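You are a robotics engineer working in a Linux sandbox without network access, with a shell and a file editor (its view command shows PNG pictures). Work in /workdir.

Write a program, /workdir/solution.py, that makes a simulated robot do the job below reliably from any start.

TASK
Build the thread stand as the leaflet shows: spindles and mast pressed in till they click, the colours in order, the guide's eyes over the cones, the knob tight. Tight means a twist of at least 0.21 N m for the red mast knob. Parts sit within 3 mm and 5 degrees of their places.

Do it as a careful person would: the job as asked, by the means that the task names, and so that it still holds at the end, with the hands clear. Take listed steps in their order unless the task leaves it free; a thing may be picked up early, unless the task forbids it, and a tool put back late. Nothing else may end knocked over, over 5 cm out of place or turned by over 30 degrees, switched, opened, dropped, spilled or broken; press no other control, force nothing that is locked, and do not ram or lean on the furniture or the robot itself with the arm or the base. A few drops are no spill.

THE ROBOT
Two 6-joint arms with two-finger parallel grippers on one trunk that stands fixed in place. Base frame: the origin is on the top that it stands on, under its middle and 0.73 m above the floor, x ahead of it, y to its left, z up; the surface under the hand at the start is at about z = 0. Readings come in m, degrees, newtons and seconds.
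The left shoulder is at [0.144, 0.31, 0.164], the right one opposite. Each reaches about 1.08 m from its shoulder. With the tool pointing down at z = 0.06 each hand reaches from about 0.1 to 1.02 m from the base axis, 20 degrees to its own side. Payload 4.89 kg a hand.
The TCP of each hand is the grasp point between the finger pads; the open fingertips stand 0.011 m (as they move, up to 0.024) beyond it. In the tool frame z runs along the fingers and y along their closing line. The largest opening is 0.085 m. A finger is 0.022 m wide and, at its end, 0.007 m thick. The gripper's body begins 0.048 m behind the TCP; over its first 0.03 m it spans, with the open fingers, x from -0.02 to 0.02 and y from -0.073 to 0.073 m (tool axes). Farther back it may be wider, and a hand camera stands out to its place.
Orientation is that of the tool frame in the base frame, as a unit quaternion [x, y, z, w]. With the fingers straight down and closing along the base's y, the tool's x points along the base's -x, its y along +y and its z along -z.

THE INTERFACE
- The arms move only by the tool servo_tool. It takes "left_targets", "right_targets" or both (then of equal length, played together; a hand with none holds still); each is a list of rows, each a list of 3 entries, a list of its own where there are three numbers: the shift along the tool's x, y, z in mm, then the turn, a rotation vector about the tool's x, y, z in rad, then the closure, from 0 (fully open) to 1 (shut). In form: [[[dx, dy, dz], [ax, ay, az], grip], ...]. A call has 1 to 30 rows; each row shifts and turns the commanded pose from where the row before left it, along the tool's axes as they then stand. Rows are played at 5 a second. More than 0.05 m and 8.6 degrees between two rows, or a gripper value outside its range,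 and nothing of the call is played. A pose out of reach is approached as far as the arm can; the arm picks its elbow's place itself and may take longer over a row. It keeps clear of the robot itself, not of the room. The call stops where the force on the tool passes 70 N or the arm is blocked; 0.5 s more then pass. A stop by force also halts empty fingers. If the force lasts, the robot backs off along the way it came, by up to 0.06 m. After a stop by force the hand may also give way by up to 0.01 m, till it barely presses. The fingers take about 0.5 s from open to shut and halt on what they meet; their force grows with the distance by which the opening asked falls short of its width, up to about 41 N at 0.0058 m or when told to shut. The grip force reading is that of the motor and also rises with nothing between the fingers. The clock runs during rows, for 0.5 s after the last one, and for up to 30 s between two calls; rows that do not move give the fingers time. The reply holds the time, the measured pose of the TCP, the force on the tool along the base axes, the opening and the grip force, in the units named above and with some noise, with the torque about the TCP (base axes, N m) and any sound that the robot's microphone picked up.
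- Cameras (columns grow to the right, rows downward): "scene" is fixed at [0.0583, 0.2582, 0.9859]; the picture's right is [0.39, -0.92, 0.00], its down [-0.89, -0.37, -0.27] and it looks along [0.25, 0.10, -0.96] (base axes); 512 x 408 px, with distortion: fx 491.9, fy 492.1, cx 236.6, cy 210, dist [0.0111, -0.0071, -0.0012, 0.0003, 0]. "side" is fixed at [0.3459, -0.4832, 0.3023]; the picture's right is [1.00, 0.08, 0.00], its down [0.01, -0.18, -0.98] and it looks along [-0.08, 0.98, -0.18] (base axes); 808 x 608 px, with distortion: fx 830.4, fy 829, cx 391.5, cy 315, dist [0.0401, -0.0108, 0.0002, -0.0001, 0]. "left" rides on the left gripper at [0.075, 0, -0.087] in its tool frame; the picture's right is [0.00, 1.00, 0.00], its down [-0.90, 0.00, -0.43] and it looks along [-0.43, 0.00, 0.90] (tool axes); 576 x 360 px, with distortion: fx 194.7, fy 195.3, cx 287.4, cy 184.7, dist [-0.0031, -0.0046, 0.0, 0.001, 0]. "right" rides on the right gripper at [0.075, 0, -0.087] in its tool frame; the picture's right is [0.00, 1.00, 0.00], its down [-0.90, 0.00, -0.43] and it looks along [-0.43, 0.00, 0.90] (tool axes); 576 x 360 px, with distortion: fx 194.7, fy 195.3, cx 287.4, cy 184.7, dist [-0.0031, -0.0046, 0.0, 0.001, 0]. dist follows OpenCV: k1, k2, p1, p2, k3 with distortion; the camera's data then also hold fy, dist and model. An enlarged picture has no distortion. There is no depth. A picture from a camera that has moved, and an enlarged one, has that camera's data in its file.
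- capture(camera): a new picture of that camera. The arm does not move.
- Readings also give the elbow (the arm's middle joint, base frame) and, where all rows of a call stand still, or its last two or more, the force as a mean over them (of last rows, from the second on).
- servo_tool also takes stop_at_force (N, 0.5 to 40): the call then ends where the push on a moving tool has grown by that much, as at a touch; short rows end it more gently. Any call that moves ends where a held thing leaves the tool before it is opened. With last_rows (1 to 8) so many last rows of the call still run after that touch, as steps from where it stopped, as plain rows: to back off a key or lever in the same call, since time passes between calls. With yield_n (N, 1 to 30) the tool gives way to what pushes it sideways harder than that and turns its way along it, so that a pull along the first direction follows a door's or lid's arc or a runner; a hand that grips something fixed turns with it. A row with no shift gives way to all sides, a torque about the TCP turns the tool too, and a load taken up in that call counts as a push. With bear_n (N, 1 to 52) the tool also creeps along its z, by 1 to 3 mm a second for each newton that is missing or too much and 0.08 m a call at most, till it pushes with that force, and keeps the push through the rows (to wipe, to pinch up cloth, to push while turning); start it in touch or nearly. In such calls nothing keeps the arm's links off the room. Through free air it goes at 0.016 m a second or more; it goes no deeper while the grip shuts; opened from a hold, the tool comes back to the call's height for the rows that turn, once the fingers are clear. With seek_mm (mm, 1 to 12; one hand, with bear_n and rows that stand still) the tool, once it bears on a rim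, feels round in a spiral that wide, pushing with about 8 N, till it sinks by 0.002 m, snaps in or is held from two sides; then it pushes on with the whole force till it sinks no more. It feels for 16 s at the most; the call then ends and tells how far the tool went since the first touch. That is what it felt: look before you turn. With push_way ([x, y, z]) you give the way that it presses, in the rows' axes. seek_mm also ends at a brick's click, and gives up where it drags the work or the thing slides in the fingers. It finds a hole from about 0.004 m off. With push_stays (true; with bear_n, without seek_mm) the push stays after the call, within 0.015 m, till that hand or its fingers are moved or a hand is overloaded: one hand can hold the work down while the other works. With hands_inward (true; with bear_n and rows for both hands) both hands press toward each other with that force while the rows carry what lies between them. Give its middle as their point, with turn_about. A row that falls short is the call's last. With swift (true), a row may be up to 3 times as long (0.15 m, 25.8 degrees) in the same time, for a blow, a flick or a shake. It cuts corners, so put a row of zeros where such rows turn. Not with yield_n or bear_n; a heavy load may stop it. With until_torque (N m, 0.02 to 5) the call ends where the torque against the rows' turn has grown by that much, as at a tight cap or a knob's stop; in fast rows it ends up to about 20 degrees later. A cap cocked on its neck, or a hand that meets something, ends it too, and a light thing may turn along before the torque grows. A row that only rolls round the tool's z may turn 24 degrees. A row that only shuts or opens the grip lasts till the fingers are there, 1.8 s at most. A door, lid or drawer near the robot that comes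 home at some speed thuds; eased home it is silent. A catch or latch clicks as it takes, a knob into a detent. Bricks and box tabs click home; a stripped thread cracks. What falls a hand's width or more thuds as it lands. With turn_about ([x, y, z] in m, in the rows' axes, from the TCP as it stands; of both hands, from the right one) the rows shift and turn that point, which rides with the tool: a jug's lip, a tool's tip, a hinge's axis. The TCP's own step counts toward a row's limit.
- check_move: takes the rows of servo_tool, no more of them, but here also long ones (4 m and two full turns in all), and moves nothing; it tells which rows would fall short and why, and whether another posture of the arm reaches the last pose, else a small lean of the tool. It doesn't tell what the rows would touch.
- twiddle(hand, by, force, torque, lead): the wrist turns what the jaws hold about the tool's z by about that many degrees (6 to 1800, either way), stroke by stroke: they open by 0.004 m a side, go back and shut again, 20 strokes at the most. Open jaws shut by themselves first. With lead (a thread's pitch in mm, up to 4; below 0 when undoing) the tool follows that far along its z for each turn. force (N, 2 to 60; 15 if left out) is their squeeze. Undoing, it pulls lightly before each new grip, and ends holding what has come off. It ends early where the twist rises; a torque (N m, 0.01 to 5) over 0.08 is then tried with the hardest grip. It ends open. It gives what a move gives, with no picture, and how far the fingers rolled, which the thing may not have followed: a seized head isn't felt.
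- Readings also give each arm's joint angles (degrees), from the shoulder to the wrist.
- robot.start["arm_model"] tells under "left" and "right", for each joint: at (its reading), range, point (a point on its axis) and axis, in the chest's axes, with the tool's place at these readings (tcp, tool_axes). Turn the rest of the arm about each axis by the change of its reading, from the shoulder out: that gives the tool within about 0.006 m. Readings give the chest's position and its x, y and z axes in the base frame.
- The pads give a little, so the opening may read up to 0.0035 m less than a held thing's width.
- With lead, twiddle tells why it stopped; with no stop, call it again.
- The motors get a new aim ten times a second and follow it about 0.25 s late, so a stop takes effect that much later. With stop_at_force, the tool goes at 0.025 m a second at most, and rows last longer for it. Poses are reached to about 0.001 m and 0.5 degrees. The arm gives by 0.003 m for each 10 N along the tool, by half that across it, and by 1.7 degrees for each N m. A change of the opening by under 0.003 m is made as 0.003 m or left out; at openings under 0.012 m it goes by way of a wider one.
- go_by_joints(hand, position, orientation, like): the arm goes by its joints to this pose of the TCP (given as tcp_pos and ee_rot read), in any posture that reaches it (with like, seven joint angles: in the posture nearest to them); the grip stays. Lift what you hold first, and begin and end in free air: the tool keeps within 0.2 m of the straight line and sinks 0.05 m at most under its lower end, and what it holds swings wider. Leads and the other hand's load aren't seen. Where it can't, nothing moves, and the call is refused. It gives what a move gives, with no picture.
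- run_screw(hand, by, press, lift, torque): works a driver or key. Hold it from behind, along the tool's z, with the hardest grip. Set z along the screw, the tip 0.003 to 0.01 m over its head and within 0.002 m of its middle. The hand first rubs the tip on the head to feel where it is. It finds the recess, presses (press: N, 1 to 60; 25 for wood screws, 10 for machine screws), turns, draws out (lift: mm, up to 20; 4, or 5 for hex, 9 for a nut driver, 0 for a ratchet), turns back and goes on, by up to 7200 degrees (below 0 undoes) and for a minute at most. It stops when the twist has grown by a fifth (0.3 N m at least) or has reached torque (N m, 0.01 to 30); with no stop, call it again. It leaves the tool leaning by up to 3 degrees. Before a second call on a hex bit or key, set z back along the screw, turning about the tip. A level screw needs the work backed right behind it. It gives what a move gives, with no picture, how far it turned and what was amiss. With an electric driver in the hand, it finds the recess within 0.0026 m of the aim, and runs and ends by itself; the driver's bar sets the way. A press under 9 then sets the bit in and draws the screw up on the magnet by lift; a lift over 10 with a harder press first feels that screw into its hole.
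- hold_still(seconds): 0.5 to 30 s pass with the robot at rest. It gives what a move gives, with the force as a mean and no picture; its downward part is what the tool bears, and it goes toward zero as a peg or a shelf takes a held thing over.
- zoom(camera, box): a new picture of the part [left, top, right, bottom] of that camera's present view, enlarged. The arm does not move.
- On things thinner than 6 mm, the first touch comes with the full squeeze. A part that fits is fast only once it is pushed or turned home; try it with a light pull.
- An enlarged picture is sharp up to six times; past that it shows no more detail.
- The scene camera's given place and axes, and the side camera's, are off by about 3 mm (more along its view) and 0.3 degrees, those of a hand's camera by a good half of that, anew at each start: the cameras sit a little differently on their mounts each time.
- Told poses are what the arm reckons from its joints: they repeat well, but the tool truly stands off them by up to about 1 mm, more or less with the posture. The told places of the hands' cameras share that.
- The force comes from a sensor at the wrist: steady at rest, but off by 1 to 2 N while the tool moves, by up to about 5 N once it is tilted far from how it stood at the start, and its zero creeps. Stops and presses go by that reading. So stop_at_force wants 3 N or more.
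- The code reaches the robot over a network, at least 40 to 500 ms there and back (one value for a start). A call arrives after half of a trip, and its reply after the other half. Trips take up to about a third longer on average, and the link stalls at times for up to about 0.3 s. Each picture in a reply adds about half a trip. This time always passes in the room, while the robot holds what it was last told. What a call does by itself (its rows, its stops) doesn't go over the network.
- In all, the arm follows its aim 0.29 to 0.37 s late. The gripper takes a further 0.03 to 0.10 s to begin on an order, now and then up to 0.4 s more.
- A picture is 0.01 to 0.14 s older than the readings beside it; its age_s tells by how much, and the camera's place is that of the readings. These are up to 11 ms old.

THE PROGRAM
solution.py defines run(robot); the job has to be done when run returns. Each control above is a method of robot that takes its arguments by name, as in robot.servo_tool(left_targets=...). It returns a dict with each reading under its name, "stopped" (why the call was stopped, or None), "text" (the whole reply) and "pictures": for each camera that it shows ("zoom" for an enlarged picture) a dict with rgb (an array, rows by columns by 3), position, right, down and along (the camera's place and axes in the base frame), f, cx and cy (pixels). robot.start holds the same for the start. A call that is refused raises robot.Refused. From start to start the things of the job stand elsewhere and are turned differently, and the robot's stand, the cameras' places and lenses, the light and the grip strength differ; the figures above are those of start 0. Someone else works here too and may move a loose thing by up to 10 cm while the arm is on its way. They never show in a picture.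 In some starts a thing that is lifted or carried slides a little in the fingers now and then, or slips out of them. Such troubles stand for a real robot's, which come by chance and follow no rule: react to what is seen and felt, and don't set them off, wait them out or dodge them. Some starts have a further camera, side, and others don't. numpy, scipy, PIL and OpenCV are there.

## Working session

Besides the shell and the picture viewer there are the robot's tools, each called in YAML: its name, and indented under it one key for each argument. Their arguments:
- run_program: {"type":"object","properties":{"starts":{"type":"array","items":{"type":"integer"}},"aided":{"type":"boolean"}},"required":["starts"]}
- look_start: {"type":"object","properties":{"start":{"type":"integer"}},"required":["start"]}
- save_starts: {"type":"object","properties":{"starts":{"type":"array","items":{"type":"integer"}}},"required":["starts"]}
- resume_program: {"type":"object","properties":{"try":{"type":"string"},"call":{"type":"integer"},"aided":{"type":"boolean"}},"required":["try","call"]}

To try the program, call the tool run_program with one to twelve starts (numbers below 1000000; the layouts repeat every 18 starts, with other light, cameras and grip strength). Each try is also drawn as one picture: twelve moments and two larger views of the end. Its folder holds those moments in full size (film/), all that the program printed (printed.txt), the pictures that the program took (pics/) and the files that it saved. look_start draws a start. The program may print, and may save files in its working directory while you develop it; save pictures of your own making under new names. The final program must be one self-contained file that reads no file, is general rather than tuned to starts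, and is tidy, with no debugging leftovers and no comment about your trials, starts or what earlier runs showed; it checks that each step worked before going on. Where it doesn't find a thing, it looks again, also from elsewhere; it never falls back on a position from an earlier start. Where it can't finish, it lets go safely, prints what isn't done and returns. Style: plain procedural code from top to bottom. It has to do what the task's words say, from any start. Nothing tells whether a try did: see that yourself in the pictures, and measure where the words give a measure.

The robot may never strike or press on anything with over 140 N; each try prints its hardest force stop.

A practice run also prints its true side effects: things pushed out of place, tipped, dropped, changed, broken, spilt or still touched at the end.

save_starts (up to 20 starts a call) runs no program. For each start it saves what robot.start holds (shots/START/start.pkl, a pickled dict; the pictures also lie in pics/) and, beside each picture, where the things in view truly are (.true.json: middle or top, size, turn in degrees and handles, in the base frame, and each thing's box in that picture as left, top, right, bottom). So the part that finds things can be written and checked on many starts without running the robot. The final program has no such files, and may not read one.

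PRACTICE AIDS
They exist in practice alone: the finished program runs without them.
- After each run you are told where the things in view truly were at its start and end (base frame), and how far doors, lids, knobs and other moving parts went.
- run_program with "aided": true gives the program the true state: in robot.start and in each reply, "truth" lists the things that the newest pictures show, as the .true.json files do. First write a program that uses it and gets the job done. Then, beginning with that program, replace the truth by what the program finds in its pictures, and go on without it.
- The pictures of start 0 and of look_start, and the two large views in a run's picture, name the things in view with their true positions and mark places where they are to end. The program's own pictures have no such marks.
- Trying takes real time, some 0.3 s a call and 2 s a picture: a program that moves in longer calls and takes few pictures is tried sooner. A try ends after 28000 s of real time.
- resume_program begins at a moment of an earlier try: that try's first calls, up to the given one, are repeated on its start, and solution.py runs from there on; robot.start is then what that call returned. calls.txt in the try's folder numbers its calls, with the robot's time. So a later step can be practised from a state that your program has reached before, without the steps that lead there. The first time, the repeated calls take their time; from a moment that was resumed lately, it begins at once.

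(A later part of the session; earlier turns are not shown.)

```bash
cd /workdir && cat src/30_vision.py src/40_arms.py
```

```text
# ---------------------------------------------------------------- fitting shapes to pictures

def make_view(picture, mount=np.eye(4)):
    """A picture without distortion, with its camera's pose; mount corrects that pose in the camera's axes."""
    rgb, f, middle = picture["rgb"], picture["f"], np.array([picture["cx"], picture["cy"]])
    if "dist" in picture:
        lens = np.array([[f, 0, middle[0]], [0, picture.get("fy", f), middle[1]], [0, 0, 1]])
        ideal = np.array([[f, 0, middle[0]], [0, f, middle[1]], [0, 0, 1]])
        maps = cv2.initUndistortRectifyMap(lens, np.array(picture["dist"]), None, ideal, rgb.shape[1::-1], 5)
        rgb = cv2.remap(rgb, *maps, cv2.INTER_CUBIC, borderMode=cv2.BORDER_REPLICATE)
    axes = np.stack([picture["right"], picture["down"], picture["along"]], 1)
    told = pose(picture["position"], Rotation.from_matrix(axes).as_matrix())
    image = cv2.GaussianBlur(rgb.astype(np.float32), (0, 0), 0.7)
    gx, gy = cv2.Scharr(image, -1, 1, 0) / 32, cv2.Scharr(image, -1, 0, 1) / 32
    grain = float(np.median(np.sqrt((gx ** 2 + gy ** 2).sum(2))))
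    return dict(image=image, gx=gx, gy=gy, grain=max(grain, 0.8), f=f, middle=middle, told=told,
                camera=told @ mount, size=np.array(rgb.shape[1::-1]), hiders=[], mask=None)


def project(view, points):
    """Pixels and depths of points."""
    p = (points - view["camera"][:3, 3]) @ view["camera"][:3, :3]
    return view["middle"] + view["f"] * p[..., :2] / np.maximum(p[..., 2:], 1e-3), p[..., 2]


def unproject(view, pixels, height):
    """Where the rays through pixels meet a level plane."""
    pixels = np.asarray(pixels, float)
    rays = np.concatenate([(pixels - view["middle"]) / view["f"], np.ones(pixels.shape[:-1] + (1,))], -1)
    rays = rays @ view["camera"][:3, :3].T
    eye = view["camera"][:3, 3]
    return eye + rays * ((height - eye[2]) / np.minimum(rays[..., 2:], -1e-3))


def sample(image, pixels):
    flat = pixels.reshape(len(pixels), -1, 2).astype(np.float32)
    values = cv2.remap(image, flat, None, cv2.INTER_LINEAR, borderMode=cv2.BORDER_REPLICATE)
    return values.reshape(pixels.shape[:-1] + image.shape[2:])


def hidden(points, eye, solids):
    """Which points cannot be seen from the eye because of these solids."""
    out = np.zeros(len(points), bool)
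    for normals, offsets in solids:
        start = points @ normals.T - (offsets - 0.25 * MM)
        end = eye @ normals.T - (offsets - 0.25 * MM)
        with np.errstate(divide="ignore", invalid="ignore"):
            cross = start / (start - end)
        enter = np.where(start > 0, np.where(end > 0, 2, cross), 0).max(1)
        leave = np.where(end > 0, np.where(start > 0, -1, cross), 1).min(1)
        out |= enter < leave
    return out


def in_sight(view, points, solids=()):
    pixels, depth = project(view, points)
    seen = (depth > 0.02) & (pixels > 3).all(1) & (pixels < view["size"] - 4).all(1)
    if view["mask"] is not None:
        seen[seen] = view["mask"][pixels[seen, 1].astype(int), pixels[seen, 0].astype(int)] == 0
    seen[seen] = ~hidden(points[seen], view["camera"][:3, 3], list(solids) + view["hiders"])
    return seen


def edges_of(s, eye):
    """Edge points and directions of a shape, with the outlines of its tapers as seen from the eye."""
    points, tangents = [s["points"]], [s["tangents"]]
    for a, ra, b, rb in s["tapers"]:
        length = np.linalg.norm(b - a)
        axis, slope = (b - a) / length, (ra - rb) / length
        along = (eye - a) @ axis
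        across = eye - a - along * axis
        cosine = (ra - slope * along) / max(np.linalg.norm(across), 1e-6)
        if abs(cosine) < 0.98:
            n = max(1, int(length / (3 * MM)))
            for sign in (-1, 1):
                out = cosine * unit(across) + sign * np.sqrt(1 - cosine ** 2) * np.cross(axis, unit(across))
                run = b + rb * out - a - ra * out
                points.append(a + ra * out + np.outer((np.arange(n) + 0.5) / n, run))
                tangents.append(np.tile(unit(run), (n, 1)))
    return np.vstack(points), np.vstack(tangents)


def visible_edges(view, s, others=()):
    """Visible edge points of a placed shape, their directions, and their share of what could be in view."""
    eye = view["camera"][:3, 3]
    points, tangents = edges_of(s, eye)
    facing = ~hidden(points, eye, s["solids"]) & (np.abs((unit(points - eye) * tangents).sum(1)) < 0.97)
    points, tangents = points[facing], tangents[facing]
    seen = in_sight(view, points, others)
    return points[seen], tangents[seen], seen.mean() if len(seen) else 0.0


def edge_pixels(view, points, tangents):
    """Pixels, normals in the picture, and pixels per metre of edge points."""
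    pixels, depth = project(view, points)
    way = unit(project(view, points + 1e-4 * tangents)[0] - pixels)
    return pixels, np.stack([way[:, 1], -way[:, 0]], 1), view["f"] / depth


def seek_edges(view, pixels, normals, reach):
    """For each pixel, the offset along its normal to the likeliest edge within reach, and that edge's strength."""
    steps = np.arange(-np.ceil(reach) - 1, np.ceil(reach) + 1.1, 0.5 if reach < 6 else 1.0)
    ways = np.stack([-normals[:, 1], normals[:, 0]], 1)
    slope = 0
    for aside in (-1.5, 0, 1.5):
        spots = (pixels + aside * ways)[:, None] + steps[:, None] * normals[:, None]
        slope = slope + (sample(view["gx"], spots) * normals[:, None, :1]
                         + sample(view["gy"], spots) * normals[:, None, 1:]) / 3
    power = np.linalg.norm(slope, axis=2) / view["grain"]
    before, here, after = power[:, :-2], power[:, 1:-1], power[:, 2:]
    peaks = np.where((here >= before) & (here > after), here, 0)
    best = (peaks / (peaks + 4) * np.exp(-0.7 * (steps[1:-1] / reach) ** 2)).argmax(1)
    a, b, c = (v[np.arange(len(best)), best] for v in (before, here, after))
    offsets = steps[1:-1][best] + (steps[1] - steps[0]) * np.clip(0.5 * (a - c) / np.minimum(a - 2 * b + c, -1e-6), -1, 1)
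    return offsets, peaks[np.arange(len(best)), best]


def edge_terms(view, points, tangents, reach):
    """Weighted equations that pull edge points onto the picture's edges: a gradient per point and a misfit."""
    pixels, normals, scale = edge_pixels(view, points, tangents)
    reach = max(reach * float(np.median(scale)), 2.0)
    offsets, power = seek_edges(view, pixels, normals, reach)
    weights = np.clip((power - 1.2) / 3, 0, 1) * np.maximum(1 - (offsets / (reach + 0.5)) ** 2, 0) ** 2
    inside = np.concatenate([normals, -((pixels - view["middle"]) * normals).sum(1, keepdims=True) / view["f"]], 1)
    gradients = scale[:, None] * inside @ view["camera"][:3, :3].T
    noise = np.hypot(max(1.5, reach / 2), 0.4 * MM * scale)
    return gradients * (np.sqrt(weights) / noise)[:, None], offsets * np.sqrt(weights) / noise


def twisted(T, twist):
    return pose(T[:3, 3] + twist[:3], turn(twist[3:], 1) @ T[:3, :3])


def fit(s, T, views, spread, reaches=(3, 2, 1.2, 0.8, 0.6), others=(), axes=np.eye(3), pivot=(0, 0, 0)):
    """Moves a shape from pose T till its edges lie on those of the views.

    spread says how far the pivot may shift along, and the shape turn about, each of the axes (mm and degrees).
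    """
    s, T = at(s, *-np.array(pivot) / MM), T @ pose(pivot)
    frame = np.kron(np.eye(2), axes)
    prior = frame @ np.diag(1 / (np.array(spread) * np.repeat([MM, DEG], 3)) ** 2) @ frame.T
    first = T
    for reach in reaches:
        placed = moved(s, T)
        edges = [(view, apply(inverse(T), p), t @ T[:3, :3])
                 for view in views for p, t, _ in [visible_edges(view, placed, others)] if len(p)]
        for _ in range(3):
            H = prior.copy()
            g = -prior @ np.r_[T[:3, 3] - first[:3, 3], rotvec(T[:3, :3] @ first[:3, :3].T)]
            for view, points, tangents in edges:
                points = apply(T, points)
                gradients, misfit = edge_terms(view, points, tangents @ T[:3, :3].T, reach * MM)
                J = np.hstack([gradients, np.cross(points - T[:3, 3], gradients)])
                H, g = H + J.T @ J, g + J.T @ misfit
            T = twisted(T, np.linalg.solve(H, g))
    return T @ pose(-np.array(pivot))


def agreement(s, T, views, others=()):
    """How well the views show a shape at T (0 to 1), and how many full sights of it they amount to."""
    total = weight = sights = 0.0
    for view in views:
        points, tangents, share = visible_edges(view, moved(s, T), others)
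        if len(points) >= 8:
            pixels, normals, scale = edge_pixels(view, points, tangents)
            near = max(1.0, 0.5 * MM * float(np.median(scale)))
            offsets, power = seek_edges(view, pixels, normals, near)
            hits = np.clip((power - 1.2) / 1.5, 0, 1) * (np.abs(offsets) < near)
            sharp = share * min(float(np.median(scale)), 2000)
            total, weight, sights = total + sharp * hits.mean(), weight + sharp, sights + share
    return total / max(weight, 1e-9), sights


# ---------------------------------------------------------------- the arms: kinematics and bodies

STATE = dict(robot=None, reading=None, arm={}, aim={}, opening={}, held={}, mount={})
THINGS = {}       # name -> dict(kind, T): everything known to stand on the table


def read_arm_model(start):
    for hand in HANDS:
        model = start["arm_model"][hand]
        p = np.array(model["point"])[[0, 1, 3, 4, 5, 6]]
        tcp, across = np.array(model["tcp"]), np.array(model["axis"][1])
        out = across * np.sign(across @ (p[1] - p[0]))
        STATE["arm"][hand] = dict(
            foot=p[0] + start["chest position"], side=np.sign(p[0][1]), shoulder=out @ (p[1] - p[0]),
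            fore_offset=out @ (p[2] - p[0]), wrist_offset=out @ (p[4] - p[0]),
            upper=np.linalg.norm(np.cross(p[2] - p[1], out)), fore=np.linalg.norm(p[3] - p[2]),
            wrist=abs((p[5] - p[4]) @ np.array(model["axis"][5])),
            tool=(tcp - p[4]) @ np.array(model["tool_axes"])[:, 2],
            limits=np.array(model["range"])[[0, 1, 3, 4, 5, 6]] * DEG)


def joints(hand):
    return np.array(STATE["reading"][hand + "_joint angles"])[[0, 1, 3, 4, 5, 6]] * DEG


def tool_pose(hand):
    r = STATE["reading"]
    return pose(r[hand + "_tcp_pos"], Rotation.from_quat(r[hand + "_ee_rot"]).as_matrix())


def arm_plane(arm, pan):
    """The level direction in which an arm points, and the one in which its shoulder sticks out."""
    heading = -arm["side"] * pan
    return (np.stack([np.cos(heading), np.sin(heading), 0 * pan], -1),
            arm["side"] * np.stack([np.sin(heading), -np.cos(heading), 0 * pan], -1))


def forward(hand, q):
    """Tool poses and link points for rows of joint angles."""
    arm, q = STATE["arm"][hand], np.atleast_2d(q)
    ahead, out = arm_plane(arm, q[:, 0])

    def way(angle):
        return np.sin(angle)[:, None] * ahead + np.cos(angle)[:, None] * Z

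    pitch = q[:, 1] + q[:, 2] - q[:, 3]
    elbow = arm["foot"] + arm["upper"] * way(q[:, 1])
    wrist = elbow + arm["fore"] * way(q[:, 1] + q[:, 2])
    hinge = way(pitch + np.pi / 2)
    centre = wrist + arm["wrist_offset"] * out + arm["wrist"] * hinge
    z = np.cos(q[:, 4:5]) * out - np.sin(q[:, 4:5]) * way(pitch)
    x = -np.cos(q[:, 5:6]) * hinge + arm["side"] * np.sin(q[:, 5:6]) * np.cross(z, hinge)
    T = np.tile(np.eye(4), (len(q), 1, 1))
    T[:, :3, :] = np.stack([x, np.cross(z, x), z, centre + arm["tool"] * z], 2)
    foot = arm["foot"] + 0 * out
    links = [(foot + 0.06 * out, foot + 0.16 * out, 0.064, 3),
             (foot + arm["shoulder"] * out, elbow + arm["shoulder"] * out, 0.056, 9),
             (elbow + 0.02 * out, elbow + 0.155 * out, 0.064, 4),
             (elbow + arm["fore_offset"] * out, wrist + arm["fore_offset"] * out, 0.047, 10),
             (wrist - 0.012 * out, wrist + arm["wrist_offset"] * out, 0.045, 5),
             (centre - (arm["wrist"] + 0.02) * hinge, centre, 0.044, 4),
             (centre - 0.02 * z, centre + 0.08 * z, 0.044, 4)]
    return T, links


def solve_joints(hand, T):
    """The joint angles, in the posture that the arms start in, for a tool pose; None if it is out of reach."""
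    arm, z = STATE["arm"][hand], T[:3, 2]
    centre = T[:3, 3] - arm["tool"] * z - arm["foot"]
    level = np.hypot(centre[0], centre[1])
    if level < arm["wrist_offset"] + 0.02:
        return None
    pan = -arm["side"] * np.arctan2(centre[1], centre[0]) - np.arcsin(arm["wrist_offset"] / level)
    ahead, out = arm_plane(arm, pan)
    pitch = np.arctan2(-z @ ahead, -z[2])
    hinge = np.cos(pitch) * ahead - np.sin(pitch) * Z
    wrist = centre - arm["wrist"] * hinge
    r, h = wrist @ ahead, wrist[2]
    cosine = (r * r + h * h - arm["upper"] ** 2 - arm["fore"] ** 2) / (2 * arm["upper"] * arm["fore"])
    if abs(cosine) > 1:
        return None
    elbow = np.arccos(cosine)
    lift = np.arctan2(r, h) - np.arctan2(arm["fore"] * np.sin(elbow), arm["upper"] + arm["fore"] * cosine)
    q = np.array([pan, lift, elbow, lift + elbow - pitch, np.arccos(np.clip(z @ out, -1, 1)),
                  np.arctan2(arm["side"] * T[:3, 0] @ np.cross(z, hinge), -T[:3, 0] @ hinge)])
    return q if within_limits(hand, q) else None


def safe_limits(hand):
    """The joints' ranges, kept off their ends and off the stretched arm and the straight wrist."""
    limits = STATE["arm"][hand]["limits"] + [4 * DEG, -4 * DEG]
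    limits[2, 0], limits[4] = 20 * DEG, (20 * DEG, 160 * DEG)
    return limits


def within_limits(hand, q):
    limits = safe_limits(hand)
    return bool(((q >= limits[:, 0]) & (q <= limits[:, 1])).all())


def fingertip(opening):
    """How far the fingertips stand beyond the TCP; they swing forward as they close."""
    return np.sqrt(0.05715 ** 2 - (opening / 2 - 0.0052) ** 2) - 0.0328


def gripper_balls(opening):
    """The gripper as balls (x, y, z, radius) in the tool frame."""
    half, tip = opening / 2 / MM, fingertip(opening) / MM
    low, high = np.array([half + 21, tip - 50]), np.array([min(55 + half / 3, 61), -63 - 0.55 * half])
    balls = [(0, 0, -120, 41), (0, 0, -142, 41), (82, 0, -99, 20), (52, 0, -120, 13),
             (-44, 0, -91, 17), (-44, 0, -111, 17)]
    for s in (-1, 1):
        balls += [(0, s * 13, -67, 20), (0, s * 22, -86, 22)]
        balls += [(0, s * y, z, 15) for share in (0.33, 0.66, 1) for y, z in [low + share * (high - low)]]
        for t in (-1, 1):
            balls += [(t * 9, s * (half + 3.5), tip - 2, 2.5), (t * 7, s * (half + 7), tip - 47, 12),
                      (t * 4, s * low[0], low[1], 11)]
            balls += [(t * 5, s * (half + 6.5), tip - back, 6.5) for back in (8, 19, 30)]
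    return np.array(balls, float) * MM


def surface_balls(s):
    """Small balls all over a shape's blocks."""
    balls = []
    for frame, half, is_round in s["blocks"]:
        x, y, z = (np.linspace(-h, h, 2 + int(h / 0.009)) for h in half)
        a = np.linspace(0, 2 * np.pi, 4 + int(half[0] / 0.003), endpoint=False)
        rim = (np.stack([np.cos(a), np.sin(a)], 1) * half[0] if is_round else
               [(u, v) for u in x for v in y if abs(u) == half[0] or abs(v) == half[1]])
        balls += list(apply(frame, [(u, v, w) for u, v in rim for w in z]))
    return np.c_[balls, np.full(len(balls), MM)]


def body_balls(hand, q, opening, load=None):
    """Centres (rows, balls, 3) and radii of an arm's balls, and the link that each belongs to.

    Links 0 to 6 run from the shoulder to the wrist; 7 is the gripper and 8 its load (kind, pose in the tool).
    """
    T, links = forward(hand, q)
    groups = [gripper_balls(opening)]
    if load is not None:
        balls = surface_balls(SHAPES[load[0]])
        groups.append(np.c_[apply(load[1], balls[:, :3]), balls[:, 3]])
    centres = [a[:, None] + np.linspace(0, 1, n)[:, None] * (b - a)[:, None] for a, b, _, n in links]
    centres += [g[:, :3] @ T[:, :3, :3].transpose(0, 2, 1) + T[:, None, :3, 3] for g in groups]
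    radii = [np.full(n, r) for _, _, r, n in links] + [g[:, 3] for g in groups]
    return (np.concatenate(centres, 1), np.concatenate(radii),
            np.concatenate([np.full(len(r), i) for i, r in enumerate(radii)]))


def robot_blocks():
    """What of the robot never moves: the arms' feet, and the trunk with its pole."""
    feet = [at(join(block(152, 152, 0, 100, True), block(124, 124, 100, 240, True)), *arm["foot"][:2] / MM)
            for arm in STATE["arm"].values()]
    pole = moved(block(42, 42, 0, 1000, True), pose((-0.008, 0, 0.1), turn(Y, -12.5 * DEG)))
    return join(*feet, block(112, 112, 0, 85, True), at(block(196, 60, 80, 110), -23), pole)["blocks"]


def block_gaps(centres, blocks):
    """The distance of each point to the nearest of these boxes and cylinders."""
    gaps = np.full(centres.shape[:-1], 1.0)
    for frame, half, is_round in blocks:
        d = np.abs((centres - frame[:3, 3]) @ frame[:3, :3])
        if is_round:
            a, b, c = np.hypot(d[..., 0], d[..., 1]) - half[0], -1.0, d[..., 2] - half[2]
        else:
            a, b, c = d[..., 0] - half[0], d[..., 1] - half[1], d[..., 2] - half[2]
        outside = np.sqrt(np.maximum(a, 0) ** 2 + np.maximum(b, 0) ** 2 + np.maximum(c, 0) ** 2)
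        gaps = np.minimum(gaps, outside + np.minimum(np.maximum(np.maximum(a, b), c), 0))
    return gaps


def ball_gaps(centres, radii, others, other_radii):
    """For each row, the least gap between two sets of balls."""
    squares = ((centres ** 2).sum(-1)[:, :, None] + (others ** 2).sum(-1)[:, None]
               - 2 * centres @ others.transpose(0, 2, 1))
    return (np.sqrt(np.maximum(squares, 0)) - radii[:, None] - other_radii).min((1, 2))
```

```bash
cd /workdir && cat src/50_paths.py src/60_looking.py dev/aid.py dev/x4.py dev/tools.py
```

```text
# ---------------------------------------------------------------- clearance and paths

ROOM = dict(wall=None, cameras=[])
RANDOM = np.random.default_rng(0)


class Trouble(Exception):
    """A step did not work out as planned."""


def other(hand):
    return HANDS[hand == "left"]


def placed_shape(name):
    return moved(SHAPES[THINGS[name]["kind"]], THINGS[name]["T"])


def standing(skip=()):
    """The names of the things that stand somewhere and are in no hand."""
    held = [load["name"] for load in STATE["held"].values()]
    return [name for name in THINGS if name not in skip and name not in held and THINGS[name]["T"] is not None]


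def room_blocks():
    blocks = [(pose(-Z), np.array([3, 3, 1.0]), False)] + [(pose(p), np.full(3, 0.06), True) for p in ROOM["cameras"]]
    if ROOM["wall"] is not None:
        blocks.append((pose(Y * (ROOM["wall"] + 0.995)), np.array([3, 1, 3.0]), False))
    return blocks


def load_of(hand):
    load = STATE["held"].get(hand)
    return load and (THINGS[load["name"]]["kind"], load["grip"])


def setting(hand, skip=(), alone=False, **changes):
    """Everything that a clearance check needs; alone leaves out the other arm."""
    o = other(hand)
    centres, radii, _ = body_balls(o, joints(o), STATE["opening"][o], load_of(o))
    blocks = room_blocks() + [b for name in standing(skip) for b in placed_shape(name)["blocks"]]
    return dict(dict(hand=hand, opening=STATE["opening"][hand], load=load_of(hand), blocks=blocks,
                     neighbour=None if alone else (centres, radii)), **changes)


def clearance(scene, q):
    """For each row of joint angles, the least room to spare around the arm, its gripper and its load."""
    centres, radii, link = body_balls(scene["hand"], q, scene["opening"], scene["load"])
    room = (block_gaps(centres, scene["blocks"]) - radii).min(1)
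    outer, inner, hand = link >= 2, link <= 1, link >= 7
    spare = np.where(link == 8, 0.002, 0.014)
    room = np.minimum(room, (block_gaps(centres[:, outer], robot_blocks()) - (radii + spare)[outer]).min(1))
    room = np.minimum(room, ball_gaps(centres[:, link >= 5], (radii + spare)[link >= 5], centres[:, inner], radii[inner]))
    room = np.minimum(room, ball_gaps(centres[:, hand], radii[hand], centres[:, link == 3], radii[link == 3]) - 0.01)
    if scene["neighbour"] is not None:
        room = np.minimum(room, ball_gaps(centres, radii + spare, *scene["neighbour"]))
    return room


def straight(hand, *poses, step=0.012):
    """Joint angles along straight lines through tool poses; None if a piece is out of reach."""
    path = [solve_joints(hand, poses[0])]
    for A, B in zip(poses, poses[1:]):
        n = 1 + int(max(distance(A, B) / step, np.linalg.norm(rotvec(A[:3, :3].T @ B[:3, :3])) * 0.15 / step))
        path += [solve_joints(hand, between(A, B, (i + 1) / n)) for i in range(n)]
    if any(q is None for q in path) or np.abs(np.diff(path, axis=0)).max(initial=0) > 25 * DEG:
        return None


def sweep(q0, q1):
    """Joint angles from q0 to q1 in steps of about a centimetre at the hand."""
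    n = 1 + int(np.linalg.norm((q1 - q0) * [0.7, 0.7, 0.6, 0.4, 0.4, 0.12]) / 0.014)
    return np.linspace(q0, q1, n + 1)


def is_clear(scene, path, margin):
    return all(clearance(scene, piece).min() >= margin for piece in (path[len(path) // 8::6], path) if len(piece))


def path_length(hand, path):
    return np.linalg.norm(np.diff(forward(hand, path)[0][:, :3, 3], axis=0), axis=1).sum()


def way_out(scene, q, margin):
    """A short way from q to where there is this much room, which never comes nearer to things than it starts."""
    hand, room = scene["hand"], clearance(scene, q)[0]
    best, T = (room, np.array([q])), forward(hand, q)[0][0]
    outward = unit((T[:3, 3] - STATE["arm"][hand]["foot"]) * [1, 1, 0])
    for far in (0.02, 0.04, 0.07, 0.11, 0.16):
        for way in (Z, -T[:3, 2], unit(Z + outward), outward, unit(Z - Y), unit(Z - X), unit(Z - outward)):
            if best[0] >= margin:
                return best
            path = straight(hand, T, shifted(T, far * way))
            rooms = clearance(scene, path) if path is not None else [-1]
            if min(rooms) >= min(room, 0.004) - MM and rooms[-1] > best[0] + 2 * MM:
                best = rooms[-1], path
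    return best


def search_path(scene, q0, q1, margin):
    """Grows a tree from each end till the two meet, then cuts the corners."""
    limits = safe_limits(scene["hand"])
    low = np.maximum(np.minimum(q0, q1) - 0.7, limits[:, 0])
    high = np.minimum(np.maximum(q0, q1) + 0.7, limits[:, 1])
    trees = [[[q0]], [[q1]]]
    for attempt in range(300):
        goal, branches = RANDOM.uniform(low, high), [None, None]
        for side in (attempt % 2, 1 - attempt % 2):
            branch = min(trees[side], key=lambda b: np.linalg.norm((b[-1] - goal) * [1, 1, 1, 0.6, 0.6, 0.2]))
            steps = sweep(branch[-1], goal)[::2]
            blocked = np.flatnonzero(clearance(scene, steps) < margin)
            if len(blocked) and blocked[0] < 4:
                break
            goal = steps[blocked[0] - 2] if len(blocked) else goal
            branches[side] = branch + [goal]
            trees[side].append(branches[side])
        if None not in branches and np.allclose(branches[0][-1], branches[1][-1]):
            corners = branches[0] + branches[1][-2::-1]
            path = np.vstack([sweep(a, b) for a, b in zip(corners, corners[1:])])
            for _ in range(25):
                i, j = np.sort(RANDOM.integers(len(path), size=2))
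                if is_clear(scene, sweep(path[i], path[j]), margin):
                    path = np.vstack([path[:i], sweep(path[i], path[j]), path[j + 1:]])
            return path
    return None


def plan_path(scene, q0, q1):
    """Joint angles along a clear way: straight if it can be, else over the things, else around them."""
    hand = scene["hand"]
    T0, T1 = forward(hand, [q0, q1])[0]
    direct = straight(hand, T0, T1) if distance(T0, T1) < 0.15 else None
    ends = clearance(scene, [q0, q1]).min()
    if direct is not None and is_clear(scene, direct, np.clip(ends - 2 * MM, min(ends, 3 * MM) - 1e-4, 0.015)):
        return direct
    for wish in (0.02, 0.008):
        (room0, first), (room1, last) = way_out(scene, q0, wish), way_out(scene, q1, wish)
        margin = min(room0, room1, wish) - MM
        if margin < 0:
            return None
        a, b = first[-1], last[-1]
        ends = forward(hand, [a, b])[0]
        ways = [[a, b]]
        for height in np.arange(min(ends[:, 2, 3]) + 0.04, 0.56, 0.05):
            for bulge in (0, 0.08):
                raised = [solve_joints(hand, shifted(T, Z * max(height - T[2, 3], 0) + bulge * unit(
                    (T[:3, 3] - STATE["arm"][hand]["foot"]) * [1, 1, 0]))) for T in ends]
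                if raised[0] is not None and raised[1] is not None:
                    ways.append([a, *raised, b])
        paths = (np.vstack([sweep(u, v) for u, v in zip(way, way[1:])]) for way in ways)
        path = next((p for p in paths if is_clear(scene, p, margin)), None)
        if path is None:
            path = search_path(scene, a, b, margin)
        if path is not None:
            return np.vstack([first, path, last[::-1]])
    return None


# ---------------------------------------------------------------- moving

def call(control, **arguments):
    reply = getattr(STATE["robot"], control)(**arguments)
    if "t" in reply:
        STATE["reading"] = reply
    return reply


def rows_along(hand, poses, start):
    rows, closure = [], float(np.clip(1 - STATE["opening"][hand] / 0.085, 0, 1))
    if hand in STATE["held"]:
        closure = STATE["held"][hand]["closure"]
    for A, B in zip([start] + list(poses), poses):
        step = inverse(A) @ B
        rows.append([(step[:3, 3] / MM).tolist(), rotvec(step[:3, :3]).tolist(), closure])
    return rows


def play(hand, poses, **options):
    """Sends the tool through poses, one a row; returns the last reply."""
    rows = rows_along(hand, poses, tool_pose(hand))
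    for first in range(0, len(rows), 30):
        reply = call("servo_tool", **{hand + "_targets": rows[first:first + 30]}, **options)
        if reply["stopped"]:
            break
    return reply


def follow(hand, path, goal):
    """Plays a path of joint angles, easing in and out."""
    T = forward(hand, path)[0]
    spin = Rotation.from_matrix(T[:-1, :3, :3].transpose(0, 2, 1) @ T[1:, :3, :3]).magnitude()
    cost = np.maximum.reduce([np.linalg.norm(np.diff(T[:, :3, 3], axis=0), axis=1) / 0.036, spin / (7.5 * DEG),
                              np.abs(np.diff(path, axis=0)).max(1) / (10 * DEG)])
    marks = np.r_[0, np.cumsum(cost + 1e-9)]
    weights = np.r_[0.35, 0.7, np.ones(int(np.ceil(max(marks[-1] - 2.1, 0)))), 0.7, 0.35]
    stops = np.cumsum(weights) / weights.sum() * marks[-1]
    poses = list(forward(hand, np.stack([np.interp(stops, marks, angle) for angle in path.T], 1))[0])
    reply = play(hand, poses[:-1] + [goal])
    if reply["stopped"] or distance(tool_pose(hand), goal) > 0.006:
        raise Trouble(f"the {hand} arm did not get through ({reply['stopped']})")


def travel(hand, goal, skip=()):
    """Takes the tool to a pose along a clear way."""
    q0, q1 = solve_joints(hand, tool_pose(hand)), solve_joints(hand, goal)
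    path = None if q1 is None else plan_path(setting(hand, skip), joints(hand) if q0 is None else q0, q1)
    if path is None:
        raise Trouble(f"no clear way for the {hand} arm")
    follow(hand, path, goal)


def slide(hand, goal, step=0.02, **options):
    """Takes the tool straight to a pose, in rows of at most this length."""
    start = tool_pose(hand)
    angle = np.linalg.norm(rotvec(start[:3, :3].T @ goal[:3, :3]))
    n = 1 + int(max(distance(start, goal) / step, angle / (5 * DEG)))
    return play(hand, [between(start, goal, (i + 1) / n) for i in range(n)], **options)


def set_fingers(hand, opening):
    STATE["opening"][hand] = opening
    return play(hand, [tool_pose(hand)])


# ---------------------------------------------------------------- looking

HAND_CAMERA = {}     # each hand camera's place in its tool frame, and its lens


def read_cameras(start):
    for name, picture in start["pictures"].items():
        view = make_view(picture)
        if name in HANDS:
            HAND_CAMERA[name] = dict(view, camera=inverse(tool_pose(name)) @ view["told"])
            STATE["mount"][name] = np.eye(4)
        else:
            ROOM["cameras"].append(view["told"][:3, 3])


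def hand_view(hand, T):
    """What the hand's camera would be with the tool at T, without a picture."""
    return dict(HAND_CAMERA[hand], camera=T @ HAND_CAMERA[hand]["camera"] @ STATE["mount"][hand], mask=None, hiders=[])


def gripper_solids(T, opening):
    half, tip = opening / 2 / MM, fingertip(opening) / MM
    pieces = [prism(rectangle(42, 60), -85, -47)]
    for s in (-1, 1):
        pieces += [at(prism(rectangle(24, 15), tip - 42, tip + 1), 0, s * (half + 7)),
                   at(prism(rectangle(40, 40), tip - 80, tip - 37), 0, s * (half + 18))]
    return moved(join(*pieces), T)["solids"]


def mask_arms(view, camera):
    """Marks what the arms hide in a view; a hand's own gripper hides only what lies behind it."""
    view["mask"] = np.zeros(view["image"].shape[:2], np.uint8)
    for hand in HANDS:
        centres, radii, link = body_balls(hand, joints(hand), STATE["reading"][hand + "_width"])
        pixels, depth = project(view, centres[0])
        if hand == camera:
            view["hiders"] = gripper_solids(tool_pose(hand), STATE["reading"][hand + "_width"])
            depth[link >= 5] = 0
        for centre, radius, away in zip(centres[0], radii, depth):
            if away > radius + 0.01:
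                rim = project(view, centre + radius * BALL)[0]
                cv2.fillConvexPoly(view["mask"], cv2.convexHull(np.clip(rim, -9999, 9999).astype(np.int32)), 1)
    view["hiders"] = view["hiders"] + ROBOT_SOLIDS


BALL = unit(np.random.default_rng(1).normal(size=(60, 3)))
ROBOT_SOLIDS = []


def take(camera, box=None):
    """A new view from a camera, or of a part of its picture, enlarged."""
    if box is None:
        picture = call("capture", camera=camera)["pictures"][camera]
    else:
        picture = call("zoom", camera=camera, box=[int(round(v)) for v in box])["pictures"]["zoom"]
    view = make_view(picture, STATE["mount"].get(camera, np.eye(4)))
    mask_arms(view, camera)
    return view


def take_close(hand, points, border=0.012):
    """An enlarged view from a hand's camera that holds these points."""
    view = hand_view(hand, tool_pose(hand))
    pixels, depth = project(view, np.asarray(points))
    size = view["size"]
    low, high = np.clip(pixels.min(0), 0, size), np.clip(pixels.max(0), 0, size)
    extent = high - low + 2 * border * view["f"] / max(np.median(depth), 0.05)
    half = size / 2 * np.clip((extent / size).max(), 1 / 6, 1)
    middle = np.clip((low + high) / 2, half, size - half)
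    return take(hand, [*(middle - half), *(middle + half)])


def corners_of(s):
    return surface_balls(s)[:, :3]


def fit_mount(s, T, views, mount, reaches=(6, 4, 2.5, 1.5, 1, 0.7, 0.6)):
    """Finds how a hand camera truly sits from views of one thing; returns the mount and the thing's pose."""
    prior = np.diag(1 / (np.array([30, 30, 0.5, 0.15, 0.15, 10, 2, 2, 2, 0.2, 0.2, 0.2]) * np.tile(np.repeat([MM, DEG], 3), 2)) ** 2)
    first = T
    for reach in np.repeat(reaches, 3):
        H = prior.copy()
        g = -prior @ np.r_[T[:3, 3] - first[:3, 3], rotvec(T[:3, :3] @ first[:3, :3].T), mount[:3, 3], rotvec(mount[:3, :3])]
        for view in views:
            view["camera"] = camera = view["told"] @ mount
            points, tangents, _ = visible_edges(view, moved(s, T))
            if len(points):
                gradients, misfit = edge_terms(view, points, tangents, reach * MM)
                own = gradients @ camera[:3, :3]
                J = np.hstack([gradients, np.cross(points - T[:3, 3], gradients),
                               -own, -np.cross(apply(inverse(camera), points), own)])
                H, g = H + J.T @ J, g + J.T @ misfit
        step = np.linalg.solve(H, g)
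        T, mount = twisted(T, step[:6]), twisted(mount, step[6:])
    for view in views:
        view["camera"] = view["told"] @ mount
    return mount, T


# ---- dev helpers (aided)
import pickle, time
KIND={'thread stand base':'base','black cone holder':'holder','steel spindle':'spindle','square mast':'mast','white thread guide':'guide','red mast knob':'knob','spindle block':'rack','pink thread cone':'cone','cream thread cone':'cone','teal thread cone':'cone'}
def P(x,y,z,yaw=0): return pose((x,y,z),turn(Z,yaw*DEG))
def show(T): return f"({T[0,3]*1e3:.1f},{T[1,3]*1e3:.1f},{T[2,3]*1e3:.1f}) yaw {yaw_of(T)/DEG:.1f} lean {lean_of(T)/DEG:.1f}"
def truth_things(truth):
    out={};n={}
    for t in truth:
        k=KIND.get(t['name']);c=t['centre']
        if not k: continue
        T=P(c[0],c[1],c[2]-t['size'][2]/2,t['yaw'])
        if k=='guide': T=T@pose((0,.0295,0))
        if k in('rack',): T=T@P(0,0,0,90)
        name=t['name'].split()[0] if k=='cone' else k
        if k in('holder','spindle'):
            if any(distance(T,o['T'])<.004 for o in out.values() if o['kind']==k): continue
            n[k]=n.get(k,0)+1; name=f'{k} {n[k]}'
        out[name]=dict(kind=k,T=T)
    return out
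def tool(p,yaw=0,tilt=0): return pose(p,turn(Z,yaw*DEG)@turn(Y,tilt*DEG)@np.diag([-1.,1,-1]))
KNOWN=('t:','left_','right_','chest','left joints','right joints')
def rep(h,tag=''):
    r=STATE['reading']; ex=[l for l in r['text'].split('\n') if not l.startswith(KNOWN)]
    print(f"{tag} t{r['t']} p{r[h+'_tcp_pos']} F{r[h+'_ft_force']} M{r[h+'_wrist_torque']} w{r[h+'_width']} g{r[h+'_grasp_force']}",ex if ex else '')
def tr(cam,*words):
    r=call('capture',camera=cam)
    for t in r.get('truth',[]):
        if any(w in t['name'] for w in words): print('   T',t['name'],t['centre'],t['yaw'],t['tilt'],{k:v for k,v in t.items() if k not in('name','centre','yaw','tilt','size','box','foot_top_z')} or '')
def dev_start(robot):
    STATE.update(robot=robot,reading=robot.start); read_arm_model(robot.start); read_cameras(robot.start)
    for h in HANDS: STATE['opening'][h]=.085
    tru=robot.start['truth']
    if isinstance(tru,dict): tru=sum([v if isinstance(v,list) else v['things'] for v in tru.values()],[])
    THINGS.update(truth_things(tru))
    drum=[t for t in tru if t['name']=='red drum'][0]['centre']; ROOM['wall']=drum[1]+.75
    SHAPES['leaf']=moved(at(block(900,120,0,305),0,60),pose((0,0,0),turn(X,-30*DEG)))
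    THINGS['leaf']=dict(kind='leaf',T=P(drum[0]+.09,.1,0,-90))
GR=dict(spindle=(62,10,30),holder=(6,34,56),cone=(70,43,66),mast=(170,14,34),guide=(3,25,45),knob=(4,30,50),base=(20,25,45))
LOG=[]
def keep(v,**k): LOG.append(dict(k,view={a:(v[a].astype('u1') if a=='image' else v[a]) for a in v if a not in('gx','gy')}))
def others(name): return [s for n in standing([name]) for s in placed_shape(n)['solids']]
def locate(h,name,spread=(5,5,.5,.05,.05,3),part=None):
    s=SHAPES[THINGS[name]['kind']]; pts=corners_of(placed_shape(name))
    if part: pts=pts[pts[:,2]>part]
    v=take_close(h,pts); T=fit(s,THINGS[name]['T'],[v],spread,others=others(name))
    print('locate',name,show(THINGS[name]['T']),'->',show(T),np.round(agreement(s,T,[v],others(name)),2)); THINGS[name]['T']=T; keep(v,name=name,T=T)
def calib(h):
    c=THINGS['base']['T'][:3,3]; vs=[]
    for yaw in (-90,0,90):
        travel(h,tool(c+Z*.19,yaw)); vs.append(take_close(h,corners_of(placed_shape('base'))))
    STATE['mount'][h],THINGS['base']['T']=fit_mount(SHAPES['base'],THINGS['base']['T'],vs,np.eye(4)); print(h,STATE['mount'][h][:3,3],show(THINGS['base']['T']))
def pick(h,name,yaw,tilt=0,close=1.0):
    k=THINGS[name]['kind']; floor,w,op=GR[k]
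    def G():
        gp=apply(THINGS[name]['T'],(0,MAST_Y*MM if k=='base' else 0,(floor+4*np.cos(tilt*DEG)+11*abs(np.sin(tilt*DEG)))*MM))
        return tool(gp,yaw,tilt)@pose((0,0,.004-fingertip(w*MM)))
    STATE['opening'][h]=op*MM
    travel(h,shifted(G(),Z*.1)); locate(h,name,spread=(5,5,.5,.05,.05,3 if k!='knob' else 20))
    slide(h,G()); rep(h,'at grasp')
    STATE['held'][h]=dict(name=name,closure=close,grip=np.eye(4)); play(h,[tool_pose(h)]); rep(h,'closed')
    T=tool_pose(h); g=inverse(T)@THINGS[name]['T']; print('   off-centre',np.round(apply(g,(0,0,floor*MM))*1e3,2))
    if k!='base': g[1,3]-=apply(g,(0,0,floor*MM+.005))[1]
    STATE['held'][h]['grip']=g
    slide(h,shifted(T,Z*(.06 if k!='base' else .004)),.01); STATE['reading']=call('hold_still',seconds=.6); rep(h,'lifted'); print('   weight',STATE['reading'][h+'_mean force'])
def inhand(h):
    L=STATE['held'][h]; s=SHAPES[THINGS[L['name']]['kind']]; T=tool_pose(h); v=take_close(h,corners_of(moved(s,T@L['grip'])))
    T2=fit(s,T@L['grip'],[v],(2,.1,2,.1,2,.1),axes=T[:3,:3],pivot=apply(inverse(L['grip']),(0,0,.01)))
    d=inverse(T)@T2; print('inhand',np.round((d[:3,3]-L['grip'][:3,3])*1e3,2),np.round(rotvec(d[:3,:3]@L['grip'][:3,:3].T)/DEG,2),np.round(agreement(s,T2,[v]),2)); keep(v,name=L['name'],T=T2,held=1)
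def goal(h,local,yaw=None):
    g=STATE['held'][h]['grip']; T=THINGS['base']['T']@local
    if yaw is not None: T=T@P(0,0,0,yaw-(yaw_of(T@inverse(g))/DEG-180))
    return T@inverse(g)
def creep(h,n,d=1,until=45):
    for i in range(n):
        g=STATE['held'][h]['closure']; R=tool_pose(h)[:3,:3]
        r=call('servo_tool',**{h+'_targets':[[(R.T@(-Z*d)).tolist(),[0,0,0],g]]}); rep(h,f'   bottom z {(tool_pose(h)@STATE["held"][h]["grip"])[2,3]*1e3:.1f}')
        if r[h+'_ft_force'][2]>until or r['stopped']: break
def release(h,up=.08):
    L=STATE['held'].pop(h); THINGS[L['name']]['T']=tool_pose(h)@L['grip']; set_fingers(h,STATE['opening'][h]); rep(h,'opened'); slide(h,shifted(tool_pose(h),Z*up))
def bz(h): return f'bottom z {(tool_pose(h)@STATE["held"][h]["grip"])[2,3]*1e3:.1f}'
def run(robot):
    dev_start(robot)
    try: go()
    finally: pickle.dump(LOG,open('log.pkl','wb'))
def go():
    travel('right',tool((.3,-.2,.35))); h='left'; calib(h)
    for i,n in enumerate(['spindle 1','spindle 2','spindle 3']):
        pick(h,n,0 if i<2 else 90,0 if i<2 else 0); inhand(h)
        L=P(SOCKET_X[i]*MM,SOCKET_Y*MM,.034)
        travel(h,shifted(goal(h,L,0),Z*.07)); locate(h,'base')
        slide(h,shifted(goal(h,L,0),Z*.004)); rep(h,'hover'); print('   err',np.round((tool_pose(h)[:3,3]-goal(h,L,0)[:3,3])*1e3,2))
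        slide(h,shifted(goal(h,L,0),-Z*.03),.004,stop_at_force=4); rep(h,bz(h))
        if i==0: creep(h,18,1.5)
        elif i==1:
            call('servo_tool',left_targets=[[[0,0,0],[0,0,0],1]]*12,bear_n=35); rep(h,bz(h))
            call('servo_tool',left_targets=[[[0,0,0],[0,0,0],1]]*2); rep(h,bz(h))
        else:
            slide(h,shifted(tool_pose(h),-Z*.03),.003,stop_at_force=35); rep(h,bz(h))
            call('servo_tool',left_targets=[[[0,0,0],[0,0,0],1]]*2); rep(h,bz(h))
        release(h); tr('left','spindle','base')
import json,glob,pickle,sys,time,numpy as np,cv2
from PIL import Image
src=''.join(open(f).read() for f in sorted(glob.glob('/workdir/src/*.py')))
exec(compile(src,'/tmp/all_src.py','exec')); open('/tmp/all_src.py','w').write(src)
def load(f):
    c=json.load(open(f.replace('.png','.json')))
    for k in('position','right','down','along'): c[k]=np.array(c[k])
    c['rgb']=np.array(Image.open(f).convert('RGB')); return c
def overlay(view,items,k=1.0,others=(),label=None,crop=False):
    im=cv2.resize(np.clip(view['image'],0,255).astype('u1'),None,fx=k,fy=k,interpolation=cv2.INTER_CUBIC)
    allp=[]
    for s,T in items:
        p,t,_=visible_edges(view,moved(s,T),others)
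        if not len(p): continue
        u,n,sc=edge_pixels(view,p,t); off,pw=seek_edges(view,u,n,max(1,.5e-3*np.median(sc))); allp.append(u)
        for a,o,w in zip(u,off,pw):
            ok=w>2 and abs(o)<max(1,.5e-3*np.median(sc))
            cv2.circle(im,tuple(np.round(((a+.5)*k-.5)*16).astype(int).tolist()),14,(0,255,0) if ok else (255,0,255),-1,cv2.LINE_AA,4)
    if label: cv2.putText(im,label,(4,14),0,.45,(255,255,0),1,cv2.LINE_AA)
    return im
def sheet(ims,cols,w,out='/workdir/v/a.png'):
    ims=[cv2.resize(i,(w,int(i.shape[0]*w/i.shape[1])),interpolation=cv2.INTER_AREA if i.shape[1]>w else cv2.INTER_CUBIC) for i in ims]
    rows=[ims[i:i+cols] for i in range(0,len(ims),cols)]
    W=np.zeros((sum(max(i.shape[0] for i in r) for r in rows),w*cols,3),'u1');y=0
    for r in rows:
        for j,i in enumerate(r): W[y:y+i.shape[0],j*w:(j+1)*w]=i
        y+=max(i.shape[0] for i in r)
    Image.fromarray(W).save(out)
def P(x,y,z,yaw=0): return pose((x,y,z),turn(Z,yaw*DEG))
def show(T): return f"({T[0,3]*1e3:.1f},{T[1,3]*1e3:.1f},{T[2,3]*1e3:.1f}) yaw {yaw_of(T)/DEG:.1f} lean {lean_of(T)/DEG:.1f}"
def revive(v):
    v=dict(v); im=v['image'].astype('f4')+.5; v['image']=im; v['gx'],v['gy']=cv2.Scharr(im,-1,1,0)/32,cv2.Scharr(im,-1,0,1)/32; return v
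```

```bash
cd /workdir && cut -c1-190 runs/007_start4/printed.txt | head -70
```

```text
left [ 0.00116697  0.00181161 -0.0031091 ] (305.8,254.2,-0.2) yaw -90.4 lean 0.1
locate spindle 1 (294.0,436.0,10.0) yaw -85.0 lean 0.0 -> (294.0,436.6,9.9) yaw -85.0 lean 0.0 [0.94 0.7 ]
at grasp t20.7 p[0.2934, 0.4371, 0.0962] F[0.5, 0.2, 0.1] M[-0.02, 0.06, 0.02] w0.0304 g0.0 
closed t21.8 p[0.2933, 0.4373, 0.0959] F[0.2, 0.0, 0.4] M[-0.01, 0.03, 0.02] w0.01 g31.8 
   off-centre [-0.68 -0.62 24.02]
lifted t24.9 p[0.2933, 0.4371, 0.1563] F[0.1, 0.0, -1.0] M[0.0, 0.02, -0.01] w0.01 g32.1 
   weight [0.19, -0.06, -0.9]
inhand [-0.52  0.13  0.66] [-0.04 -0.23 -0.  ] [0.98 0.63]
locate base (305.8,254.2,-0.2) yaw -90.4 lean 0.1 -> (306.3,254.3,0.0) yaw -90.4 lean 0.1 [0.97 0.98]
hover t28.8 p[0.2816, 0.3227, 0.1245] F[0.3, -0.1, -0.3] M[0.0, 0.04, 0.02] w0.01 g31.5 
   err [-0.01  0.04  4.51]
bottom z 15.7 t31.0 p[0.281, 0.3228, 0.1017] F[-2.3, -0.4, -1.2] M[0.03, 0.05, 0.0] w0.01 g31.6 ['heard: snap', "stopped in row 8 (left hand): the force on the tool changed by as much as was
   bottom z 15.7 t31.9 p[0.281, 0.3228, 0.1017] F[-6.0, 0.2, 1.9] M[-0.02, 0.11, -0.01] w0.01 g31.8 
   bottom z 15.7 t32.8 p[0.281, 0.3228, 0.1017] F[-3.0, 0.2, 6.1] M[-0.03, 0.15, 0.0] w0.01 g31.8 
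   bottom z 15.7 t33.8 p[0.2811, 0.3228, 0.1017] F[-8.8, -0.6, 10.3] M[0.06, 0.16, -0.01] w0.01 g31.7 
   bottom z 15.7 t34.7 p[0.281, 0.3228, 0.1017] F[-6.1, -0.2, 14.9] M[-0.04, 0.23, -0.02] w0.01 g32.1 
   bottom z 15.7 t35.6 p[0.2811, 0.3227, 0.1017] F[-9.6, 2.0, 18.4] M[0.0, 0.2, 0.01] w0.01 g31.2 
   bottom z 15.5 t36.6 p[0.2811, 0.3227, 0.1015] F[-8.6, 0.2, 23.2] M[-0.04, 0.2, 0.0] w0.01 g31.7 
   bottom z 14.8 t37.5 p[0.2817, 0.3226, 0.1008] F[-9.0, -0.5, 23.2] M[-0.03, 0.12, 0.0] w0.01 g32.5 
   bottom z 12.9 t38.4 p[0.2821, 0.3228, 0.0989] F[-8.2, -0.4, 24.0] M[-0.06, 0.19, -0.01] w0.01 g31.9 
   bottom z 12.2 t39.4 p[0.2825, 0.3228, 0.0982] F[-8.7, -0.3, 23.6] M[-0.07, 0.23, 0.0] w0.01 g32.0 
   bottom z 11.2 t40.3 p[0.2828, 0.3226, 0.0972] F[-6.7, -3.1, 25.0] M[-0.03, 0.16, -0.01] w0.01 g31.3 
   bottom z 9.6 t41.2 p[0.283, 0.3226, 0.0956] F[-5.2, -0.6, 25.4] M[-0.02, 0.14, 0.0] w0.01 g32.0 
   bottom z 8.3 t42.2 p[0.2833, 0.3226, 0.0943] F[-5.4, -0.6, 25.8] M[-0.03, 0.18, 0.0] w0.01 g31.4 
   bottom z 4.4 t43.1 p[0.2836, 0.3227, 0.0904] F[-1.2, -0.3, 19.6] M[-0.04, 0.07, 0.03] w0.01 g31.5 
   bottom z 4.4 t44.0 p[0.2837, 0.3227, 0.0904] F[-3.4, -0.4, 22.2] M[-0.01, 0.08, 0.02] w0.01 g32.0 
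   bottom z 3.9 t45.0 p[0.2837, 0.3227, 0.0899] F[-5.0, -0.4, 27.1] M[-0.05, 0.16, 0.0] w0.01 g32.0 
   bottom z 2.9 t45.9 p[0.2837, 0.3229, 0.0889] F[-2.7, -3.0, 27.2] M[-0.05, 0.16, 0.0] w0.01 g31.8 
   bottom z 1.8 t46.8 p[0.284, 0.3225, 0.0878] F[-1.5, -0.6, 27.8] M[-0.09, 0.09, 0.0] w0.01 g32.2 
   bottom z -2.5 t47.8 p[0.284, 0.3227, 0.0835] F[0.8, -0.5, 20.2] M[-0.03, 0.1, 0.04] w0.01 g31.5 
opened t49.3 p[0.284, 0.3227, 0.0835] F[0.1, 0.0, 1.0] M[0.0, 0.01, 0.02] w0.0296 g0.1 
   T thread stand base [0.305, 0.254, 0.021] -90.0 0 
   T steel spindle [0.282, 0.323, 0.061] -83.0 0 
   T steel spindle [0.344, 0.441, 0.055] -85.0 0 
   T steel spindle [0.394, 0.445, 0.055] -85.0 0 
   T spindle block [0.369, 0.443, 0.017] -85.0 0 
locate spindle 2 (344.0,441.0,10.0) yaw -85.0 lean 0.0 -> (343.8,441.3,9.9) yaw -85.0 lean 0.0 [0.96 0.69]
at grasp t55.1 p[0.3438, 0.4402, 0.097] F[0.3, 0.1, 0.6] M[-0.01, 0.05, 0.03] w0.0296 g0.0 
closed t56.2 p[0.3437, 0.4404, 0.0971] F[0.4, 0.5, 0.6] M[0.07, 0.05, 0.02] w0.01 g31.8 
   off-centre [ 0.04  0.96 25.15]
lifted t59.5 p[0.3443, 0.441, 0.157] F[-0.1, -0.1, -0.6] M[0.02, 0.0, 0.0] w0.01 g31.9 
   weight [0.01, 0.07, -0.63]
inhand [-0.33  0.05  0.82] [-0.02 -0.31 -0.  ] [1.   0.65]
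locate base (306.3,254.3,0.0) yaw -90.4 lean 0.1 -> (305.9,254.5,-0.1) yaw -90.4 lean 0.1 [0.86 0.87]
hover t63.8 p[0.2815, 0.255, 0.1253] F[-0.3, 0.0, -0.3] M[-0.01, -0.05, 0.02] w0.01 g32.0 
   err [0.25 0.1  4.24]
bottom z 15.9 t66.0 p[0.2812, 0.2547, 0.1031] F[-0.4, -0.8, -1.3] M[-0.03, -0.06, 0.01] w0.01 g31.7 ['heard: snap', "stopped in row 8 (left hand): the force on the tool changed by as much as
bottom z -4.0 t69.1 p[0.2835, 0.2545, 0.0831] F[-1.3, 1.6, 19.9] M[0.03, 0.06, 0.03] w0.01 g31.4 
bottom z -4.0 t70.2 p[0.2835, 0.2545, 0.0831] F[-0.9, 1.2, 19.7] M[0.09, 0.1, 0.01] w0.01 g32.0 
opened t71.8 p[0.2835, 0.2545, 0.083] F[0.3, 0.2, 0.1] M[-0.02, 0.02, 0.02] w0.0296 g0.1 
   T thread stand base [0.305, 0.254, 0.021] -91.0 0 
   T steel spindle [0.281, 0.323, 0.061] -83.0 0 
   T steel spindle [0.281, 0.255, 0.061] -83.0 0 
   T steel spindle [0.394, 0.445, 0.055] -85.0 0 
   T spindle block [0.369, 0.443, 0.017] -85.0 0 
locate spindle 3 (394.0,445.0,10.0) yaw -85.0 lean 0.0 -> (393.8,444.9,9.9) yaw -85.0 lean 0.0 [1.   0.69]
at grasp t79.6 p[0.3933, 0.4453, 0.0972] F[0.2, 0.1, 0.5] M[-0.01, 0.02, 0.03] w0.0296 g0.1 
closed t81.0 p[0.3944, 0.4453, 0.0985] F[0.2, 0.0, 3.0] M[0.01, -0.59, -0.02] w0.01 g31.8 
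   off-centre [ 0.51  1.15 26.55]
lifted t84.3 p[0.395, 0.4449, 0.1569] F[0.1, 0.1, -0.9] M[0.0, 0.0, 0.0] w0.01 g32.2 
   weight [-0.07, 0.06, -0.98]
inhand [-0.88 -0.09  0.29] [ 0.04 -1.04  0.  ] [0.38 0.65]
locate base (305.9,254.5,-0.1) yaw -90.4 lean 0.1 -> (305.6,254.4,0.1) yaw -90.5 lean 0.0 [0.91 0.92]
hover t90.2 p[0.281, 0.1869, 0.1269] F[0.1, 0.0, 0.0] M[0.0, 0.0, 0.01] w0.0095 g32.0 
   err [ 0.06 -0.23  4.24]
bottom z 32.8 t91.6 p[0.2813, 0.187, 0.1213] F[0.5, 0.0, 1.1] M[-0.01, 0.04, 0.03] w0.0095 g31.6 ["stopped in row 4 (left hand): the force on the tool changed by as much as was asked; the co
bottom z 10.0 t94.5 p[0.2826, 0.1864, 0.0985] F[-0.8, -0.2, 19.7] M[-0.05, -0.1, 0.01] w0.0095 g31.4 
bottom z 10.0 t95.7 p[0.2826, 0.1864, 0.0985] F[-0.7, -0.7, 19.5] M[0.02, -0.09, 0.02] w0.0095 g32.2 
opened t97.2 p[0.2826, 0.1864, 0.0984] F[0.1, 0.0, 0.2] M[0.02, 0.01, 0.03] w0.0296 g0.1 
   T thread stand base [0.305, 0.254, 0.021] -91.0 0 
```

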